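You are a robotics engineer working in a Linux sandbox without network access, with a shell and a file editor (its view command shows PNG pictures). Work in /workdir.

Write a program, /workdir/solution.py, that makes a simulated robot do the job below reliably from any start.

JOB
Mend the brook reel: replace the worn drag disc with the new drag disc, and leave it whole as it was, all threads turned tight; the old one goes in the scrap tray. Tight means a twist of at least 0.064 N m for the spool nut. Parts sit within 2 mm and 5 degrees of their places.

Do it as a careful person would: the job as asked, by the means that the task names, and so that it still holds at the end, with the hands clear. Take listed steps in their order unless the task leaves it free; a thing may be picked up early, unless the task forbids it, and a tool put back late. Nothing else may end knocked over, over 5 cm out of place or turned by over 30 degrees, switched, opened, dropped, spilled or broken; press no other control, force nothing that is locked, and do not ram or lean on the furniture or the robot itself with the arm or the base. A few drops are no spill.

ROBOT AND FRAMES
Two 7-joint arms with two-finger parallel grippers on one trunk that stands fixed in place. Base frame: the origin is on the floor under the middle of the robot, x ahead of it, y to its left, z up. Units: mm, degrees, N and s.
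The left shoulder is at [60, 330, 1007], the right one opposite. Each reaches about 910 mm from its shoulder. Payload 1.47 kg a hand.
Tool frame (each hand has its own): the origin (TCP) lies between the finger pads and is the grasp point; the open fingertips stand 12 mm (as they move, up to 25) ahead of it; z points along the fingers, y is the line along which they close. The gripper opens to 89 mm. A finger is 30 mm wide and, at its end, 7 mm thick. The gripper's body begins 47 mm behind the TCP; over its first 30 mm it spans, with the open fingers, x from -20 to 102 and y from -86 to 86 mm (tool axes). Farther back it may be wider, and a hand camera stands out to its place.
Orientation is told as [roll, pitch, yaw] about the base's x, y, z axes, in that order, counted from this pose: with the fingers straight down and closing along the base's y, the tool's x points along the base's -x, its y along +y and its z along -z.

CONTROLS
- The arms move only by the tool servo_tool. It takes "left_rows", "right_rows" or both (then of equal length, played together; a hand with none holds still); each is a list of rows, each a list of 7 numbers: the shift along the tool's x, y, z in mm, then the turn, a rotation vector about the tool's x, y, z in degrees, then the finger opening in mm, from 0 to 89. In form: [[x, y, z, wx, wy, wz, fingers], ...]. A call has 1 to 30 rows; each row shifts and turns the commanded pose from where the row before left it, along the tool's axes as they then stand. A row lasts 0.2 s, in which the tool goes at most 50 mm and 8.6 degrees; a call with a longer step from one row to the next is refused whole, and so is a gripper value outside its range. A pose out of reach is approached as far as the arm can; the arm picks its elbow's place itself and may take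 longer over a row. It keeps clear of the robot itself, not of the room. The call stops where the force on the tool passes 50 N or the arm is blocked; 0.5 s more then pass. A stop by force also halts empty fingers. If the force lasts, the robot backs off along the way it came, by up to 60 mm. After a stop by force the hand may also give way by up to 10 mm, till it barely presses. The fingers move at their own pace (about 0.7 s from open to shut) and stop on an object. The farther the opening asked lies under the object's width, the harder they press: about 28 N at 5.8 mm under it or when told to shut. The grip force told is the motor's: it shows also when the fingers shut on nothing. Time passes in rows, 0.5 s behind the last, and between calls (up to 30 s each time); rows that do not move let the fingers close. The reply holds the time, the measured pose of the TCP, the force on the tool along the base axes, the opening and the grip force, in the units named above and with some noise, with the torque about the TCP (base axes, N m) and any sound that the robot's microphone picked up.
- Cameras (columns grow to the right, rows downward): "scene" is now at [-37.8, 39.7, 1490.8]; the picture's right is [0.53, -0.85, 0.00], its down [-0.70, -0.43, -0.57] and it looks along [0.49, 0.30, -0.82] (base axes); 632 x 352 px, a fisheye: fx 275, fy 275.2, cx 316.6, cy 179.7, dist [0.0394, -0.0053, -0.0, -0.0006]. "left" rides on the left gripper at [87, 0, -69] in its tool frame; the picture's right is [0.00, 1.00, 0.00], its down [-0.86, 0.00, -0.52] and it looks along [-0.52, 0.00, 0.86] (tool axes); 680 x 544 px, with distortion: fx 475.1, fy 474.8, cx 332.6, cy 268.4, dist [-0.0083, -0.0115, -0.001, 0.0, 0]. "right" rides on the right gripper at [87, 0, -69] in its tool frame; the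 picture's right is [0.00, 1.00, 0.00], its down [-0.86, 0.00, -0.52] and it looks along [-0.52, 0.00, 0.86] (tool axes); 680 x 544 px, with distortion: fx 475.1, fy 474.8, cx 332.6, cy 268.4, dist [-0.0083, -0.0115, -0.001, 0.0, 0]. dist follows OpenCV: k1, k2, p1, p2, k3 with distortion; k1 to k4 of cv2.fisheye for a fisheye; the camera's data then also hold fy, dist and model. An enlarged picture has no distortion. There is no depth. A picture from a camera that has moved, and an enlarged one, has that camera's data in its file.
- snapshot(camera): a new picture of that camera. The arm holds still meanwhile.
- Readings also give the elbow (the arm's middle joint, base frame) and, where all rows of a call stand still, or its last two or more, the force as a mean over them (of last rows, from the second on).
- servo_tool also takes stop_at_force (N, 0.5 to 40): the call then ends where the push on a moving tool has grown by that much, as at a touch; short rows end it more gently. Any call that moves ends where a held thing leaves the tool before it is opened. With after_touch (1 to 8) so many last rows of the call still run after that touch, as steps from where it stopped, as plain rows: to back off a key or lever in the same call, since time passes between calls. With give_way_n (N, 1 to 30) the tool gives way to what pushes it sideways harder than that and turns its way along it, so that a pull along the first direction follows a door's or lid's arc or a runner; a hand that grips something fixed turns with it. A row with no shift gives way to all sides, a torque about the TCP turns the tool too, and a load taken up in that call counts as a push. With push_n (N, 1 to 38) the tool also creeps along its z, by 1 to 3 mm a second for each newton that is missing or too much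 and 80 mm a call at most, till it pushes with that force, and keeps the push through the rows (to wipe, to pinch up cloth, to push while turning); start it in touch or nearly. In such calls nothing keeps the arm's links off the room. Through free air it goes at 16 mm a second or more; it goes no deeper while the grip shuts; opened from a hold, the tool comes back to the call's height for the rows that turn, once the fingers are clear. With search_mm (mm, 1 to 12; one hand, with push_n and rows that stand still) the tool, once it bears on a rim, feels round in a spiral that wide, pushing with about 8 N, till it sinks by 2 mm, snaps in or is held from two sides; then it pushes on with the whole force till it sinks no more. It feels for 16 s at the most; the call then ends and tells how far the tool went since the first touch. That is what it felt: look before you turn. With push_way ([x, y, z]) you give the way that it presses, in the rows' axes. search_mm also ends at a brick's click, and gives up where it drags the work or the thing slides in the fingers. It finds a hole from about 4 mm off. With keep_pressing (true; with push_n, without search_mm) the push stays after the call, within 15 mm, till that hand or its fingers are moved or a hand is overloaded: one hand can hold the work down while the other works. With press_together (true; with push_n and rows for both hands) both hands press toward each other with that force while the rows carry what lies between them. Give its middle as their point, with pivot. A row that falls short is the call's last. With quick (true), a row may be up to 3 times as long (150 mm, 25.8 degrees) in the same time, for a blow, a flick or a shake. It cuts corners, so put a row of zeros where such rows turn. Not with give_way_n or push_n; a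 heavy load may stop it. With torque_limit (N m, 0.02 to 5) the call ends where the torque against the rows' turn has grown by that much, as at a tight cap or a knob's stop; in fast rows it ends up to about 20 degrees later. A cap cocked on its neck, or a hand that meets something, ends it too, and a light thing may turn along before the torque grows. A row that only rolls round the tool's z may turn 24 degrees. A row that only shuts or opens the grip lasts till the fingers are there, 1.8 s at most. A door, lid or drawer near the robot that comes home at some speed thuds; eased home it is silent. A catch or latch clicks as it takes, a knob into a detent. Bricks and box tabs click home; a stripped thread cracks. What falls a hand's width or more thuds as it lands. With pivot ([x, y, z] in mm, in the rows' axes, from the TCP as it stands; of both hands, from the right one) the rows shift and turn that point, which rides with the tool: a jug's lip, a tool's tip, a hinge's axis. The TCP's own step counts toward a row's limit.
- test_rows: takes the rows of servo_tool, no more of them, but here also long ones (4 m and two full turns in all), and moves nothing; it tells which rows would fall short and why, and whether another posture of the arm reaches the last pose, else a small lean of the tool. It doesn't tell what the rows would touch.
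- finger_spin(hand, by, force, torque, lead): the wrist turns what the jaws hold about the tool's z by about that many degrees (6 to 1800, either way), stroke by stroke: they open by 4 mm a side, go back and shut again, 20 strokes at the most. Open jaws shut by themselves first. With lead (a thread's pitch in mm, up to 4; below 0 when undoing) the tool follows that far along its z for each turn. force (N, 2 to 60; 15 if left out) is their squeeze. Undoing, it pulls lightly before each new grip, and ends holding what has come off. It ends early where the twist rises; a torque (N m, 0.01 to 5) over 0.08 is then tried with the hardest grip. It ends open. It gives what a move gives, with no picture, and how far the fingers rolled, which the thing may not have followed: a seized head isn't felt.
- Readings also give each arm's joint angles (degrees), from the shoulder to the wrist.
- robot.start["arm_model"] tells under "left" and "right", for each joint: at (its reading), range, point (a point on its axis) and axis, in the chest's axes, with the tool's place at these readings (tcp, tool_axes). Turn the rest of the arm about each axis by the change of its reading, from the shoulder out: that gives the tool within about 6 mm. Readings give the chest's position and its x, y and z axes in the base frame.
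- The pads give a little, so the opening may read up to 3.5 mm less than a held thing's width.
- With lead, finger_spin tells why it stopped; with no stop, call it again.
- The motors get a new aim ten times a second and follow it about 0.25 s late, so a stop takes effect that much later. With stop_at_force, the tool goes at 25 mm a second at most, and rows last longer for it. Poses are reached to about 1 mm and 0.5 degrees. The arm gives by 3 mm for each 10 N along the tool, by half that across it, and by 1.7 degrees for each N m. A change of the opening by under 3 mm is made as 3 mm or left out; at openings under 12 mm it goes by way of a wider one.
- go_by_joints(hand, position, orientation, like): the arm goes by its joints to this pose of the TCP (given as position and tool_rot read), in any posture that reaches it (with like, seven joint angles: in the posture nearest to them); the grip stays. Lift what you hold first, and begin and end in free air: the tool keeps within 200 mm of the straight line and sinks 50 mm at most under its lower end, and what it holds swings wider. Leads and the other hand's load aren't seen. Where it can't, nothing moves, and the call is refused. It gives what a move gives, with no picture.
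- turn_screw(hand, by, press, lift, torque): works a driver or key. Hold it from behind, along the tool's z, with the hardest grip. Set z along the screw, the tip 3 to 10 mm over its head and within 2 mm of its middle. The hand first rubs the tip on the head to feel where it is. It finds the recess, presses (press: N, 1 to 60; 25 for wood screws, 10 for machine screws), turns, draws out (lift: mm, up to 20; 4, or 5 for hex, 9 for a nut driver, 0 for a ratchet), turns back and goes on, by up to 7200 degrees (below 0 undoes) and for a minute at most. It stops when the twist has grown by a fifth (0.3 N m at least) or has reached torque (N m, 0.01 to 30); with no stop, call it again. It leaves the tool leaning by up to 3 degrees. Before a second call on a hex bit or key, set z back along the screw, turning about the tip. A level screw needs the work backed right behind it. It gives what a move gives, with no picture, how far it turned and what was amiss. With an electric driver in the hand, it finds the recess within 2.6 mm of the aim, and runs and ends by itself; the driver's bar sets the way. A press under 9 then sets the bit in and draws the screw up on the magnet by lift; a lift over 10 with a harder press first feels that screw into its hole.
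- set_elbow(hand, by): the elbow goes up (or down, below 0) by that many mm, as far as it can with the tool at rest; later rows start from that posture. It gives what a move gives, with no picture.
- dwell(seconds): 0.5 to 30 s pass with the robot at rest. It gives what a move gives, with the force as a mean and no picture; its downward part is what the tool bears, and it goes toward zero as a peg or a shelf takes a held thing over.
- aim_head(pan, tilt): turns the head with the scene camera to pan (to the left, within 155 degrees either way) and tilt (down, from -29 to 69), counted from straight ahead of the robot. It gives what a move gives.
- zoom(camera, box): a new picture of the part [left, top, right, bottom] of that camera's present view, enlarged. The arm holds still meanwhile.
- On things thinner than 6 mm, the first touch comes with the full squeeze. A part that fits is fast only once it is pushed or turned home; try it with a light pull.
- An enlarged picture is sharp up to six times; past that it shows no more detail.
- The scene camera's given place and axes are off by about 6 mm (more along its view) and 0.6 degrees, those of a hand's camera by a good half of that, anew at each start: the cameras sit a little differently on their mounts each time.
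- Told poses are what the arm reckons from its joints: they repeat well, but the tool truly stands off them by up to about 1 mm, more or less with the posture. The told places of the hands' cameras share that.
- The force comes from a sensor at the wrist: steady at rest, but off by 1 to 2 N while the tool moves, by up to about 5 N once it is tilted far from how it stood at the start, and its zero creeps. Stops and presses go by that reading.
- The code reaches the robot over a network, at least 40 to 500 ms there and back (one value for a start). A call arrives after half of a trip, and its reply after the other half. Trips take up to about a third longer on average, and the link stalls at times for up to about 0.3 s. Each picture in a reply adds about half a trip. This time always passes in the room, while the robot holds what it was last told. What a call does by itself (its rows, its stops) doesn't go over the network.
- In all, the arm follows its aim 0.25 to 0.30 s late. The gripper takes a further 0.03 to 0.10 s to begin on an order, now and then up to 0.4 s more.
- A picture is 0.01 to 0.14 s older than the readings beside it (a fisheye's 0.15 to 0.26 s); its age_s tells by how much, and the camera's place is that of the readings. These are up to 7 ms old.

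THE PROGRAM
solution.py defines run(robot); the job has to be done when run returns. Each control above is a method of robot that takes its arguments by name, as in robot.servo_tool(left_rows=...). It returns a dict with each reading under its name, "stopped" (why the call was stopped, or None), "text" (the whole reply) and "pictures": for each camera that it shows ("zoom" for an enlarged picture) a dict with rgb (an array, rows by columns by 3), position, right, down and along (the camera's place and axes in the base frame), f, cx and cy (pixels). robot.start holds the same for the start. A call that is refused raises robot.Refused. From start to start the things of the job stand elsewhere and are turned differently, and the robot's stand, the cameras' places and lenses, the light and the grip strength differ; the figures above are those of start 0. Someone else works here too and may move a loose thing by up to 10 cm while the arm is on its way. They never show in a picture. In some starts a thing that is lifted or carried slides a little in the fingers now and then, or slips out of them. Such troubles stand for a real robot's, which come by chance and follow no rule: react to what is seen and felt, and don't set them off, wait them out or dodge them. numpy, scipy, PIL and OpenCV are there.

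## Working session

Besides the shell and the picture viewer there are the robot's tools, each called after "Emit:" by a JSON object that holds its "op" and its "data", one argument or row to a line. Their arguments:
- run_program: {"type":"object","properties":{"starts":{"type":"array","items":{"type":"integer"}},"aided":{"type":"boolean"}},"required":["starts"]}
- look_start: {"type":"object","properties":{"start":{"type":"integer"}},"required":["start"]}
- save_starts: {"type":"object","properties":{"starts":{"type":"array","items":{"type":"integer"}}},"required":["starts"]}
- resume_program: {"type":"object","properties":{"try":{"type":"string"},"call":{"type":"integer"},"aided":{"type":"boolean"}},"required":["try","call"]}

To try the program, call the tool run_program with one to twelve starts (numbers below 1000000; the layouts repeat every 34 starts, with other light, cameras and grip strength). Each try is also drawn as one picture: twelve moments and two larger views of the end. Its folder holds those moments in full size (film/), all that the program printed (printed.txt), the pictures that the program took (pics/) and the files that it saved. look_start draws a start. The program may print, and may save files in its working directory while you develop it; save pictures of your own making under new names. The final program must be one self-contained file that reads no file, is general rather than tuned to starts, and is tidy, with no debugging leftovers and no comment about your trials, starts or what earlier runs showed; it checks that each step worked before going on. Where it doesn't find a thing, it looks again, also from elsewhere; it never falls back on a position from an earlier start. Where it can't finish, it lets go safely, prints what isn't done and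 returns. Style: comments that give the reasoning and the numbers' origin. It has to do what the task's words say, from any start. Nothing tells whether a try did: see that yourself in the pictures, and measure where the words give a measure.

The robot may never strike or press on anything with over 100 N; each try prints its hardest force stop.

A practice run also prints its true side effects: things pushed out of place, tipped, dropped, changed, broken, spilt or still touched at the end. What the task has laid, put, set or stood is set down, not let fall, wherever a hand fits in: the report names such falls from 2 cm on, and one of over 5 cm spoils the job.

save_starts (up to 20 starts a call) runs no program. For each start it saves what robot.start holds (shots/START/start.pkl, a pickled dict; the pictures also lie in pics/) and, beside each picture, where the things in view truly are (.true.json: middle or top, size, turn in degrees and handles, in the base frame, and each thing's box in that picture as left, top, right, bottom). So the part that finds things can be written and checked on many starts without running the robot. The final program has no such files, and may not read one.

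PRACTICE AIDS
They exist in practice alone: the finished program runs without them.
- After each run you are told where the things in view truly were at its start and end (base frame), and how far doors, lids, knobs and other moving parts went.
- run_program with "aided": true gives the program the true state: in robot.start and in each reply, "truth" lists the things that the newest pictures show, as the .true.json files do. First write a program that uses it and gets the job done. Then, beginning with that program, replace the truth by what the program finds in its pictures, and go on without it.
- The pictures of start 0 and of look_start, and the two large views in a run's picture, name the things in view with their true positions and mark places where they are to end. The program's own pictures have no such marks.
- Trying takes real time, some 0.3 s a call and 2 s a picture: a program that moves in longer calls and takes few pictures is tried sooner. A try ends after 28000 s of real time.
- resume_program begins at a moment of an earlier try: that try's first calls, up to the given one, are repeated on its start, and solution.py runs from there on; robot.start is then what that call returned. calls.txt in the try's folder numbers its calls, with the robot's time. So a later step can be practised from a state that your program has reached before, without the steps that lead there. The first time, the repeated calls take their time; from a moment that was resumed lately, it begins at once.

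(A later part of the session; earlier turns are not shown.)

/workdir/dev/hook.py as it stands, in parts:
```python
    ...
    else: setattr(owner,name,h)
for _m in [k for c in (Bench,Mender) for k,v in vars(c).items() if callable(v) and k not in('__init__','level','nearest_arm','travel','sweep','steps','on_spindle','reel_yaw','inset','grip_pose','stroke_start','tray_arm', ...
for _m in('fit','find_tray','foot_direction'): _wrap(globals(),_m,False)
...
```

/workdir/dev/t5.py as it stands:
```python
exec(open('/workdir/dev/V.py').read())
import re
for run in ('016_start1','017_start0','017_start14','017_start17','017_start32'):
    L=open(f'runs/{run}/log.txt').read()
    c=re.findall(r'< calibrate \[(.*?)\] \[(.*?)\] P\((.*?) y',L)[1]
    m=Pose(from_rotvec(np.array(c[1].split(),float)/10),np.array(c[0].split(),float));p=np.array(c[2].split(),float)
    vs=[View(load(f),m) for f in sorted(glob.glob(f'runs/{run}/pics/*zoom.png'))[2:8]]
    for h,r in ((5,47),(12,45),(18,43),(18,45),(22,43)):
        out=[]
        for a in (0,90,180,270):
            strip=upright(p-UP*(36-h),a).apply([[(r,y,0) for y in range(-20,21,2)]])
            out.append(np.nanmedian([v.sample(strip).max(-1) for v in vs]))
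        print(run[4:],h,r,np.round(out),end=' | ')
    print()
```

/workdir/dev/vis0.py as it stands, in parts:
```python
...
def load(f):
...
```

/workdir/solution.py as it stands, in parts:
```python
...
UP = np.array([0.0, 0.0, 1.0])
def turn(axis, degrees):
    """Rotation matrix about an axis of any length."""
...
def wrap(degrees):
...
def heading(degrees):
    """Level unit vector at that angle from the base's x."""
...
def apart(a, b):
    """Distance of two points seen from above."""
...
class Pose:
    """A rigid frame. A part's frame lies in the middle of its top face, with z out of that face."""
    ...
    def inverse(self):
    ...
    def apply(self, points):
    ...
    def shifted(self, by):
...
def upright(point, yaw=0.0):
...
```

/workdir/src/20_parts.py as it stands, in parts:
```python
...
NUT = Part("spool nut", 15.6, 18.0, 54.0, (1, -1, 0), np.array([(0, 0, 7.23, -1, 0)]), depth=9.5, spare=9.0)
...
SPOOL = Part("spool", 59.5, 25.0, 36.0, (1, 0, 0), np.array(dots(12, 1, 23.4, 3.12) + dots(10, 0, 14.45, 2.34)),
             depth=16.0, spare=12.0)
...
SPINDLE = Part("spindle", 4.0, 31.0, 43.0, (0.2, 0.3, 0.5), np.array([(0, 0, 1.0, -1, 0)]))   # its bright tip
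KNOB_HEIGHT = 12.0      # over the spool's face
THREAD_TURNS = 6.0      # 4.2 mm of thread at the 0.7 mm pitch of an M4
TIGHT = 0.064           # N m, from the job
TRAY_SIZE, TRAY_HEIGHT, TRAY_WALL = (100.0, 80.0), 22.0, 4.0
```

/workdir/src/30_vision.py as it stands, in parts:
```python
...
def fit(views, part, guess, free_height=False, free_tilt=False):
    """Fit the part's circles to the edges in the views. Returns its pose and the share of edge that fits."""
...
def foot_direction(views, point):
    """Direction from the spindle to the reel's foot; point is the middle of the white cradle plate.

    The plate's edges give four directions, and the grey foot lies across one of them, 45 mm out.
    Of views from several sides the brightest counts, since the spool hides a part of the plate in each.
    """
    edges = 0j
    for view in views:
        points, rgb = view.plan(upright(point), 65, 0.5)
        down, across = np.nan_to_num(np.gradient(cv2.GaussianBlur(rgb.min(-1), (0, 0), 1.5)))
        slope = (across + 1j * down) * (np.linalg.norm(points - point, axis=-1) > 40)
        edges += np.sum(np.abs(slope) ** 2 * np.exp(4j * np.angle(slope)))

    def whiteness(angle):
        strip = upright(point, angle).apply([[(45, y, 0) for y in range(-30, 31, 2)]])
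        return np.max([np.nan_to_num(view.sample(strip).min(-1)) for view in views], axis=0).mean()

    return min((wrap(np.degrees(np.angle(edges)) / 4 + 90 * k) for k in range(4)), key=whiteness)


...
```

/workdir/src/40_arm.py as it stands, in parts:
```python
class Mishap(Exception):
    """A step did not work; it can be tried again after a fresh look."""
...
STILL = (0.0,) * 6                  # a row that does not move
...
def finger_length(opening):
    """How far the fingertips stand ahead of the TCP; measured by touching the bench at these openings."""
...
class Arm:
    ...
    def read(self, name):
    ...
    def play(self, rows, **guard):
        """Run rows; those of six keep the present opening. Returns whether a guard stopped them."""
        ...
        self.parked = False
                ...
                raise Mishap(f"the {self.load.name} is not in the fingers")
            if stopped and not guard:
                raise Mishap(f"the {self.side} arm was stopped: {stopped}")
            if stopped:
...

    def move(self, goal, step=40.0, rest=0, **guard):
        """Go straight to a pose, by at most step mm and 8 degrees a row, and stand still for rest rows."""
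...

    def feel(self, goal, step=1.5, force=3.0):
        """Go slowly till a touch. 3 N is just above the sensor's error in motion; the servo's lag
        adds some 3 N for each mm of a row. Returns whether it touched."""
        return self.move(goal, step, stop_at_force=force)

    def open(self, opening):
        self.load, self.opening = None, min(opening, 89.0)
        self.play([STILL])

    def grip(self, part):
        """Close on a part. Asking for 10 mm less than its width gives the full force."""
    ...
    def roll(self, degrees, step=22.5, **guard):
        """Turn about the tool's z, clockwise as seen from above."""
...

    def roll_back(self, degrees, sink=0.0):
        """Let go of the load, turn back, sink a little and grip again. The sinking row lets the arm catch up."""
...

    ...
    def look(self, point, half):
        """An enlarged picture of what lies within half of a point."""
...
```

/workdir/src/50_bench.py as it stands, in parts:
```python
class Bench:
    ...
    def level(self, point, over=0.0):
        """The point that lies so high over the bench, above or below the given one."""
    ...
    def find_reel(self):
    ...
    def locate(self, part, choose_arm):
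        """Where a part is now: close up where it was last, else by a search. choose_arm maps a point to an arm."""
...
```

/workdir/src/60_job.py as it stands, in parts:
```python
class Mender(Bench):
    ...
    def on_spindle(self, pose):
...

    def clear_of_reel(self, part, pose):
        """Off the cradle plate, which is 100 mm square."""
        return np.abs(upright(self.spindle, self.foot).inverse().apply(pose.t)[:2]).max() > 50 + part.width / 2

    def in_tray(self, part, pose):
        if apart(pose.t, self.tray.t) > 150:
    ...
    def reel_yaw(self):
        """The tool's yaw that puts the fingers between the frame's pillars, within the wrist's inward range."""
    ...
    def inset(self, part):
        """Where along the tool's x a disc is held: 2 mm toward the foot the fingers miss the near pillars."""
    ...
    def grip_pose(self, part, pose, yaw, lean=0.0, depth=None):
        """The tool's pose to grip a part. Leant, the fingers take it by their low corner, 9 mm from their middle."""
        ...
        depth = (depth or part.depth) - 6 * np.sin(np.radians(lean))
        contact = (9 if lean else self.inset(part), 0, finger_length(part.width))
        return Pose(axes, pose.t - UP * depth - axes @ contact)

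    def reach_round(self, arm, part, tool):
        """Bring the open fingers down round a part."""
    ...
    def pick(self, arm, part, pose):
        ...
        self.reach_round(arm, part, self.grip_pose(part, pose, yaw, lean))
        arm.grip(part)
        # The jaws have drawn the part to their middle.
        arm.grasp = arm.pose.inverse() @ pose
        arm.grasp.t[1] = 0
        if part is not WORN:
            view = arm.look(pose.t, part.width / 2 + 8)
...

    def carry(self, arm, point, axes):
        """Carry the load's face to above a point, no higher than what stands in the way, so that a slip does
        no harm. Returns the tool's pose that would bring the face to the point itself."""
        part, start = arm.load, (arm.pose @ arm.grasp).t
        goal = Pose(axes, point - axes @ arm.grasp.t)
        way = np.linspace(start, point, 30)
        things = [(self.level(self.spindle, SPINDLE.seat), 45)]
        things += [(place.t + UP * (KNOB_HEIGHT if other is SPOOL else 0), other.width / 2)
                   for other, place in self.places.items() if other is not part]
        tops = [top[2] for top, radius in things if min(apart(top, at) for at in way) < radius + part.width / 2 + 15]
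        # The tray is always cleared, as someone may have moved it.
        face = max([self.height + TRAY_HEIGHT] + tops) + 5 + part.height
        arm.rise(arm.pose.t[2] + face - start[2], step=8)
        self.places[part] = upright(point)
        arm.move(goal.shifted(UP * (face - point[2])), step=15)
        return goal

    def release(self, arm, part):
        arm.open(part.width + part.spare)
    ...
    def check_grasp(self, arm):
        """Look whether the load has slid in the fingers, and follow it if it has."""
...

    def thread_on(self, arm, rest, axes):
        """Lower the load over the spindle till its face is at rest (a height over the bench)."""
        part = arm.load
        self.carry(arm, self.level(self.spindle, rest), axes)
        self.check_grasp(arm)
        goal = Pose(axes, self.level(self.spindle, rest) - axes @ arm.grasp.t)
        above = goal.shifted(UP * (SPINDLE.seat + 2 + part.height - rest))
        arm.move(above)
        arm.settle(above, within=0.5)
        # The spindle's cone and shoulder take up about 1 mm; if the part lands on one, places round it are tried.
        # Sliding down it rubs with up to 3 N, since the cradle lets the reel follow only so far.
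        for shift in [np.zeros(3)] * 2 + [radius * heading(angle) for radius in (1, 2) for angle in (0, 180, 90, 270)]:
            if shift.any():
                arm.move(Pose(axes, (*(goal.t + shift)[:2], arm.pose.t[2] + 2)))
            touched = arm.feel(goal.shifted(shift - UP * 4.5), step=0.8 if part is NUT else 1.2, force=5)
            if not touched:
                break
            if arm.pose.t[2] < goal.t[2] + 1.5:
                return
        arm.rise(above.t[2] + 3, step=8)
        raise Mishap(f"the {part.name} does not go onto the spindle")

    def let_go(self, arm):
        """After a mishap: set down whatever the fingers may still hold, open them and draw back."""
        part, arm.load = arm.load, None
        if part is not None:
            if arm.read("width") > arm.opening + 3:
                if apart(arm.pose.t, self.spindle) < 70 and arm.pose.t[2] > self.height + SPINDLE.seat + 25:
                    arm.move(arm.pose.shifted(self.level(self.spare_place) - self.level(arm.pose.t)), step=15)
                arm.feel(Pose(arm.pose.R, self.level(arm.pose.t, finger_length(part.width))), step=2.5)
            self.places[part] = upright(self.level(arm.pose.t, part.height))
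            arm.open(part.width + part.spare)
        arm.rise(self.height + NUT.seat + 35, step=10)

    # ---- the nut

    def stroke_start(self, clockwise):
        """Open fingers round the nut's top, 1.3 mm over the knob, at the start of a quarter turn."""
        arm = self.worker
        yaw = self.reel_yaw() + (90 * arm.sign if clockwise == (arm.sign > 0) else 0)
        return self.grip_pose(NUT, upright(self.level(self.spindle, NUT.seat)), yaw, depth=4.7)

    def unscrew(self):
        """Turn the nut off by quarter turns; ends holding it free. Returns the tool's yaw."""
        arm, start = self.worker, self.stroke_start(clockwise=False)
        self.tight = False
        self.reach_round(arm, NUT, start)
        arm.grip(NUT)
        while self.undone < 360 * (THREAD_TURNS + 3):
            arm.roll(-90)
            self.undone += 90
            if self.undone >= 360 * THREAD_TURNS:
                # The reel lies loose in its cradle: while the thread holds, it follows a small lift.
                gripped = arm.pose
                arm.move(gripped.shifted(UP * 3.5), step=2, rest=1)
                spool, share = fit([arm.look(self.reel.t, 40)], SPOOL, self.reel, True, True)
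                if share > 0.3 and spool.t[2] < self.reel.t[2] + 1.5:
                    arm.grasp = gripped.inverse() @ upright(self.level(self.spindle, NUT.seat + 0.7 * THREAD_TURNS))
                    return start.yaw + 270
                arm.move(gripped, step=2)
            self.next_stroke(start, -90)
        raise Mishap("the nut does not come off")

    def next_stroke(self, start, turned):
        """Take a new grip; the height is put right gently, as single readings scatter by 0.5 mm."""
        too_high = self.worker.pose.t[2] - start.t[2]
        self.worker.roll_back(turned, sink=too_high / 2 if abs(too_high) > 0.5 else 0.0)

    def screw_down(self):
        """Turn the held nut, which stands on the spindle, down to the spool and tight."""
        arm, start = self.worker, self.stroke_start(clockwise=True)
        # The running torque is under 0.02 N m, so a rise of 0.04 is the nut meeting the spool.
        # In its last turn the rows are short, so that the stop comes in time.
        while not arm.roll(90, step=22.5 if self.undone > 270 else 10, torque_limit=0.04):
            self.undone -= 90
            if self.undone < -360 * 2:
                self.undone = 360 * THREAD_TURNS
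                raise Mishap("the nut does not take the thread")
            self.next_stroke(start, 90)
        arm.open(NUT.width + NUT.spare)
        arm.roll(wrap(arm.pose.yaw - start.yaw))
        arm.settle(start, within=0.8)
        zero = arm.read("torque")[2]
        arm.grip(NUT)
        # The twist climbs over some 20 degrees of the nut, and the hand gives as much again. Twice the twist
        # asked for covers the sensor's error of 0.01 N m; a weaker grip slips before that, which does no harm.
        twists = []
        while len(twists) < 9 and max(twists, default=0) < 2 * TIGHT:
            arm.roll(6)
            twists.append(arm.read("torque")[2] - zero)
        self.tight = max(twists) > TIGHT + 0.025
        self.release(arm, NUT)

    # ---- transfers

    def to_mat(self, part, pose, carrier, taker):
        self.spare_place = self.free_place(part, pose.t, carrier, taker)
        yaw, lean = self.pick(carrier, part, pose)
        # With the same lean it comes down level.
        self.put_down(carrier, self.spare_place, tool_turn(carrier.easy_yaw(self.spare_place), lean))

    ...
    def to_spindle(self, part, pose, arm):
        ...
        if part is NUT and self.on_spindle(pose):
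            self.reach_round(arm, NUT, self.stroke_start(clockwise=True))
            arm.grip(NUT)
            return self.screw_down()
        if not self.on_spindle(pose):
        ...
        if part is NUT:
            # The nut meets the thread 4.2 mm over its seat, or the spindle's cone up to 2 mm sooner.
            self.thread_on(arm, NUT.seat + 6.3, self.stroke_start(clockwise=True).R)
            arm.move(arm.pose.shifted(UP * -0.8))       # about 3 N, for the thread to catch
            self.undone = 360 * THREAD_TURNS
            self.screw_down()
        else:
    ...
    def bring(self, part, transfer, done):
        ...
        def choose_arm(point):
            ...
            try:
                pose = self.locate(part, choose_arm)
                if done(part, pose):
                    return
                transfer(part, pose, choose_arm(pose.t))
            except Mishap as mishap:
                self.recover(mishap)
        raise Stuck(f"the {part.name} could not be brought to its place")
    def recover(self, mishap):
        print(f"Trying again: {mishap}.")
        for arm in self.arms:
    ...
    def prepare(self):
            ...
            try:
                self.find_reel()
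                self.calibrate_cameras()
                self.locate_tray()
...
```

```bash
cd /workdir && cp -r src src_017 && python3 - <<'E'
import re
def sub(f,a,b):
    s=open(f).read();assert s.count(a)==1,(f,a,s.count(a));open(f,'w').write(s.replace(a,b))
def func(f,name,new,ind='    '):
    s=open(f).read()
    m=re.search(r'^%sdef %s\(.*?(?=^\n(?:%s(?:def |# ----|@)|\n\S)|\Z)'%(ind,name,ind),s,re.S|re.M);assert m,name
    open(f,'w').write(s[:m.start()]+new+s[m.end():])
open('dev/ed.py','w').write('''import re
def sub(f,a,b):
    s=open(f).read();assert s.count(a)==1,(f,a,s.count(a));open(f,'w').write(s.replace(a,b))
def func(f,name,new,ind='    '):
    s=open(f).read()
    m=re.search(r'^%sdef %s\\(.*?(?=^\\n(?:%s(?:def |# ----|@)|\\n\\S)|\\Z)'%(ind,name,ind),s,re.S|re.M);assert m,name
    e=m.end()
    if not new and s[e:e+1]=='\\n': e+=1
    open(f,'w').write(s[:m.start()]+new+s[e:])
P,V,A,B,J='src/20_parts.py','src/30_vision.py','src/40_arm.py','src/50_bench.py','src/60_job.py'
''')
exec(open('dev/ed.py').read())
sub(V,'''    The plate's edges give four directions, and the grey foot lies across one of them, 45 mm out.
''','''    The plate's edges give four directions. It reaches out 58 mm under the foot, and 46 at most elsewhere.
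''')
sub(V,'[[(45, y, 0) for y in range(-30, 31, 2)]]','[[(52, y, 0) for y in range(-40, 41, 2)]]')
sub(V,'return min((wrap(np.degrees(np.angle(edges))','return max((wrap(np.degrees(np.angle(edges))')
func(A,'feel','''    def feel(self, goal, step=1.5, force=3.0):
        """Go slowly till a touch. 3 N is just above the sensor's error in motion; the servo's lag
        adds some 3 N for each mm of a row. Returns whether it touched."""
        way, before = goal.t - self.pose.t, np.array(self.read("contact_force"))
        stopped = self.move(goal, step, stop_at_force=force)
        # The guard counts from the start of each call, so it can miss a touch near a call's end.
        return stopped or (before - self.read("contact_force")) @ way > 2.5 * np.linalg.norm(way)
''')
func(J,'inset','')
sub(J,'(9 if lean else self.inset(part), 0,','(9 if lean else 0, 0,')
func(J,'clear_of_reel','''    def clear_of_reel(self, part, pose):
        """Off the cradle plate, which is 100 by 92 mm with its middle 8 mm toward the foot."""
        offset = upright(self.spindle, self.foot).inverse().apply(pose.t)[:2] - (8, 0)
        return np.max(np.abs(offset) - (50, 46)) > part.width / 2
''')
func(J,'carry','''    def carry(self, arm, point, axes):
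        """Carry the load's face to above a point, no higher than what stands in the way, so that a slip does
        little harm. Returns the tool's pose that would bring the face to the point itself."""
        part, start = arm.load, (arm.pose @ arm.grasp).t
        goal = Pose(axes, point - axes @ arm.grasp.t)
        way = np.linspace(start, point, 30)
        things = [(self.level(self.spindle, SPINDLE.seat), 55)]
        things += [(place.t, other.width / 2) for other, place in self.places.items() if other is not part]
        if part is not SPOOL:
            things.append((self.places[SPOOL].apply(KNOB), 5))
        tops = [top[2] for top, radius in things if min(apart(top, at) for at in way) < radius + part.width / 2 + 12]
        # The tray is always cleared, as someone may have moved it.
        face = max([self.height + TRAY_HEIGHT] + tops) + 4 + part.height
        arm.rise(arm.pose.t[2] + face - start[2], step=12)
        self.places[part] = upright(point)
        arm.move(goal.shifted(UP * (face - point[2])), step=25)
        return goal
''')
sub(P,"KNOB_HEIGHT = 12.0      # over the spool's face","KNOB = (23.4, 0.0, 12.0)    # the top of the spool's knob, from the middle of its face")
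func(J,'thread_on','''    def thread_on(self, arm, rest, axes):
        """Lower the load over the spindle till its face is at rest (a height over the bench)."""
        part = arm.load
        self.carry(arm, self.level(self.spindle, rest), axes)
        self.check_grasp(arm)
        goal = Pose(axes, self.level(self.spindle, rest) - axes @ arm.grasp.t)
        tip = goal.shifted(UP * (SPINDLE.seat + part.height - rest))      # the load's foot level with the tip
        # The aim is put right on the way down, so that the joints' play stays on one side.
        arm.move(tip.shifted(UP * 2.5))
        if apart(arm.pose.t, tip.t) > 0.5:
            arm.move(Pose(arm.pose.R, tip.t + UP * 1.2))
        # The spindle's cone and shoulder take up about 1 mm; if the part lands on one, places round it are tried.
        drift = np.zeros(3)
        for shift in [np.zeros(3)] * 2 + [radius * heading(angle) for radius in (1, 2) for angle in (0, 180, 90, 270)]:
            aim = Pose(arm.pose.R, goal.t + shift - drift)
            if drift.any():
                arm.move(Pose(aim.R, np.array([*aim.t[:2], arm.pose.t[2] + 2.5])))
            # Sliding down it rubs with up to 3 N, since the cradle lets the reel follow only so far.
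            arm.feel(aim.shifted(UP * -3.5), step=0.8 if part is NUT else 1.2, force=4.5)
            if arm.pose.t[2] < goal.t[2] + 1.5:
                return
            drift = (arm.pose.t - aim.t) * (1, 1, 0)
        if part is not NUT or self.nut_is_free():
            raise Mishap(f"the {part.name} does not go onto the spindle")
''')
func(J,'let_go','''    def let_go(self, arm):
        """After a mishap: set down whatever the fingers may still hold, open them and draw back."""
        part, arm.load = arm.load, None
        if part is not None:
            def held():
                return arm.read("width") > arm.opening + 3

            face = arm.pose @ arm.grasp
            # What is threaded on the spindle stays there: lifting it might drag the reel out of its cradle.
            threaded = self.on_spindle(face) and face.t[2] - part.height < self.height + SPINDLE.seat - 1.5
            if held() and not threaded and not self.clear_of_reel(part, face):
                arm.feel(arm.pose.shifted(UP * (self.height + SPINDLE.seat + 8 + part.height - face.t[2])), step=5)
                arm.feel(arm.pose.shifted((self.spare_place - face.t) * (1, 1, 0)), step=5)
            if held() and not threaded:
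                arm.feel(Pose(arm.pose.R, self.level(arm.pose.t, finger_length(part.width))), step=2.5)
            self.places[part] = upright(self.level(arm.pose.t, part.seat if threaded else part.height))
            arm.open(part.width + part.spare)
        if not arm.parked:
            arm.rise(self.height + NUT.seat + 35, step=10)
''')
func(J,'stroke_start','''    def stroke_start(self, clockwise):
        """Open fingers round the nut's top, 1.3 mm over the knob, at the start of a quarter turn.

        The strokes go round the place where the reel was found, in the middle of its play in the cradle.
        """
        arm = self.worker
        yaw = self.reel_yaw() + (90 * arm.sign if clockwise == (arm.sign > 0) else 0)
        return self.grip_pose(NUT, upright(self.level(self.reel.t, NUT.seat)), yaw, depth=4.7)

    def take_nut(self, start):
        """Grip the nut on the spindle; it stands 0.7 mm higher for each turn that it is undone."""
        arm = self.worker
        self.reach_round(arm, NUT, start)
        rise = 0.7 * np.clip(self.undone / 360, 0, THREAD_TURNS)
        arm.grip(NUT, upright(self.level(start.t, NUT.seat + rise)))

    def nut_is_free(self):
        """Lift the held nut a little. The reel lies loose in its cradle and follows while the thread holds."""
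        arm, gripped = self.worker, self.worker.pose
        arm.move(gripped.shifted(UP * 3.5), step=2, rest=1)
        spool, share = fit([arm.look(self.reel.t, 40)], SPOOL, upright(self.reel.t, self.places[SPOOL].yaw), True, True)
        if share > 0.3 and spool.t[2] < self.reel.t[2] + 1.5:
            return True
        arm.move(gripped, step=2)
        return False
''')
func(J,'unscrew','''    def unscrew(self):
        """Turn the nut off by quarter turns; ends holding it free. Returns the tool's yaw."""
        arm, start = self.worker, self.stroke_start(clockwise=False)
        self.tight = False
        self.take_nut(start)
        while self.undone < 360 * (THREAD_TURNS + 3):
            arm.roll(-90)
            self.undone += 90
            if self.undone >= 360 * THREAD_TURNS:
                grasp = arm.pose.inverse() @ upright(self.level(arm.pose.t, NUT.seat + 0.7 * THREAD_TURNS))
                if self.nut_is_free():
                    arm.grasp = grasp
                    return start.yaw + 270
            self.next_stroke(start, -90)
        raise Mishap("the nut does not come off")
''')
func(J,'next_stroke','''    def next_stroke(self, start, turned):
        """Take a new grip. The place is put right by halves, as single readings scatter by 0.5 mm."""
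        error = start.t - self.worker.pose.t
        self.worker.roll_back(turned, start.R.T @ np.where(np.abs(error) > 0.5, error / 2, 0))
''')
func(A,'roll_back','''    def roll_back(self, degrees, shift):
        """Let go of the load, turn back, shift a little and grip again. The shifting row lets the arm catch up."""
        wide = self.load.width + self.load.spare
        self.play([(*STILL, wide)] + [(0, 0, 0, 0, 0, -degrees / 4, wide)] * 4 + [(*shift, 0, 0, 0, wide), STILL])
''')
func(A,'grip','''    def grip(self, part, pose):
        """Close on a part that was seen at a pose. Asking for 10 mm less than its width gives the full force."""
        self.opening, self.load = part.width - 10, part
        self.grasp = self.pose.inverse() @ pose
        self.grasp.t[1] = 0     # the jaws draw it to their middle
        self.play([STILL] * 2)
''')
sub(J,'''        arm.grip(part)
        # The jaws have drawn the part to their middle.
        arm.grasp = arm.pose.inverse() @ pose
        arm.grasp.t[1] = 0
''','''        arm.grip(part, pose)
''')
func(J,'screw_down','''    def screw_down(self):
        """Turn the held nut, which stands on the spindle, down to the spool and tight."""
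        arm, start = self.worker, self.stroke_start(clockwise=True)
        while self.undone > -360 * 2:
            # The running torque is under 0.02 N m and the readings scatter by as much again. In the last
            # turn the guard is keener and the rows are short, so that the stop comes in time.
            step, limit = (22.5, 0.07) if self.undone > 270 else (10, 0.04)
            before = arm.pose.yaw
            stopped = arm.roll(90, step, torque_limit=limit)
            if stopped:
                self.next_stroke(start, wrap(arm.pose.yaw - start.yaw) * -1)
                self.tight = self.tighten()
                if self.tight:
                    return self.release(arm, NUT)
            self.undone -= 90
            self.next_stroke(start, wrap(start.yaw - arm.pose.yaw))
        self.undone = 360 * THREAD_TURNS
        raise Mishap("the nut does not take the thread")

    def tighten(self):
        """Turn on in small steps from a fresh grip, and tell whether the twist has passed what is asked.

        It climbs over some 20 degrees of the nut, and the hand gives as much again. Twice the twist asked
        for covers the sensor's error of 0.01 N m; a weaker grip slips before that, which does no harm.
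        """
        arm, twists = self.worker, []
        zero = arm.read("torque")[2]
        while len(twists) < 9 and max(twists, default=0) < 2 * TIGHT:
            arm.roll(6)
            twists.append(arm.read("torque")[2] - zero)
        return max(twists) > TIGHT + 0.025
''')
sub(J,'''            before = arm.pose.yaw
            stopped = arm.roll(90, step, torque_limit=limit)
            if stopped:
                self.next_stroke(start, wrap(arm.pose.yaw - start.yaw) * -1)
''','''            if arm.roll(90, step, torque_limit=limit):
                self.next_stroke(start)
''')
sub(J,'self.next_stroke(start, wrap(start.yaw - arm.pose.yaw))','self.next_stroke(start)')
sub(J,'self.next_stroke(start, -90)','self.next_stroke(start)')
func(J,'next_stroke','''    def next_stroke(self, start):
        """Take a new grip at start. The place is put right by halves, as single readings scatter by 0.5 mm."""
        pose = self.worker.pose
        error = start.t - pose.t
        self.worker.regrip(wrap(pose.yaw - start.yaw), start.R.T @ np.where(np.abs(error) > 0.5, error / 2, 0))
''')
func(A,'roll_back','''    def regrip(self, degrees, shift):
        """Let go of the load, roll, shift a little and grip again. The shifting row lets the arm catch up."""
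        wide = self.load.width + self.load.spare
        self.play([(*STILL, wide)] + [(0, 0, 0, 0, 0, degrees / 4, wide)] * 4 + [(*shift, 0, 0, 0, wide), STILL])
''')
sub(J,'''            self.reach_round(arm, NUT, self.stroke_start(clockwise=True))
            arm.grip(NUT)
''','''            self.take_nut(self.stroke_start(clockwise=True))
''')
sub(J,'''            # The nut meets the thread 4.2 mm over its seat, or the spindle's cone up to 2 mm sooner.
            self.thread_on(arm, NUT.seat + 6.3,''','''            self.thread_on(arm, NUT.seat + 0.7 * THREAD_TURNS,''')
sub(J,'''            arm.move(arm.pose.shifted(UP * -0.8))       # about 3 N, for the thread to catch
''','''            arm.move(arm.pose.shifted(UP * -0.5))       # about 2 N, for the thread to catch
''')
sub(J,'''            try:
                pose = self.locate(part, choose_arm)''','''            try:
                self.draw_back()
                pose = self.locate(part, choose_arm)''')
sub(J,'''                transfer(part, pose, choose_arm(pose.t))
            except Mishap as mishap:
                self.recover(mishap)''','''                transfer(part, pose, choose_arm(pose.t))
            except Mishap as mishap:
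                print(f"Trying again: {mishap}.")''')
func(J,'recover','''    def draw_back(self):
        for arm in self.arms:
            self.let_go(arm)
''')
sub(J,'''                self.find_reel()
''','''                self.draw_back()
                self.find_reel()
''')
sub(J,'''                self.recover(mishap)''','''                print(f"Trying again: {mishap}.")''')
sub(A,'''            if stopped and not guard:''','''            if stopped and not guard:''')
E
sed -i "s/'inset',/'draw_back','let_go','next_stroke',/" dev/hook.py; ./build.sh dev; python3 -m pyflakes solution.py 2>/dev/null | head; grep -n "def screw_down" -A22 src/60_job.py; grep -n "def draw_back" -B3 -A8 src/60_job.py
```

```text
1187 solution.py
237:    def screw_down(self):
238-        """Turn the held nut, which stands on the spindle, down to the spool and tight."""
239-        arm, start = self.worker, self.stroke_start(clockwise=True)
240-        while self.undone > -360 * 2:
241-            # The running torque is under 0.02 N m and the readings scatter by as much again. In the last
242-            # turn the guard is keener and the rows are short, so that the stop comes in time.
243-            step, limit = (22.5, 0.07) if self.undone > 270 else (10, 0.04)
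244-            if arm.roll(90, step, torque_limit=limit):
245-                self.next_stroke(start)
246-                self.tight = self.tighten()
247-                if self.tight:
248-                    return self.release(arm, NUT)
249-            self.undone -= 90
250-            self.next_stroke(start)
251-        self.undone = 360 * THREAD_TURNS
252-        raise Mishap("the nut does not take the thread")
253-
254-    def tighten(self):
255-        """Turn on in small steps from a fresh grip, and tell whether the twist has passed what is asked.
256-
257-        It climbs over some 20 degrees of the nut, and the hand gives as much again. Twice the twist asked
258-        for covers the sensor's error of 0.01 N m; a weaker grip slips before that, which does no harm.
259-        """
326-                print(f"Trying again: {mishap}.")
327-        raise Stuck(f"the {part.name} could not be brought to its place")
328-
329:    def draw_back(self):
330-        for arm in self.arms:
331-            self.let_go(arm)
332-
333-    # ---- the steps
334-
335-    def prepare(self):
336-        """Find all that the job needs before the reel is opened."""
337-        for _ in range(3):
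```

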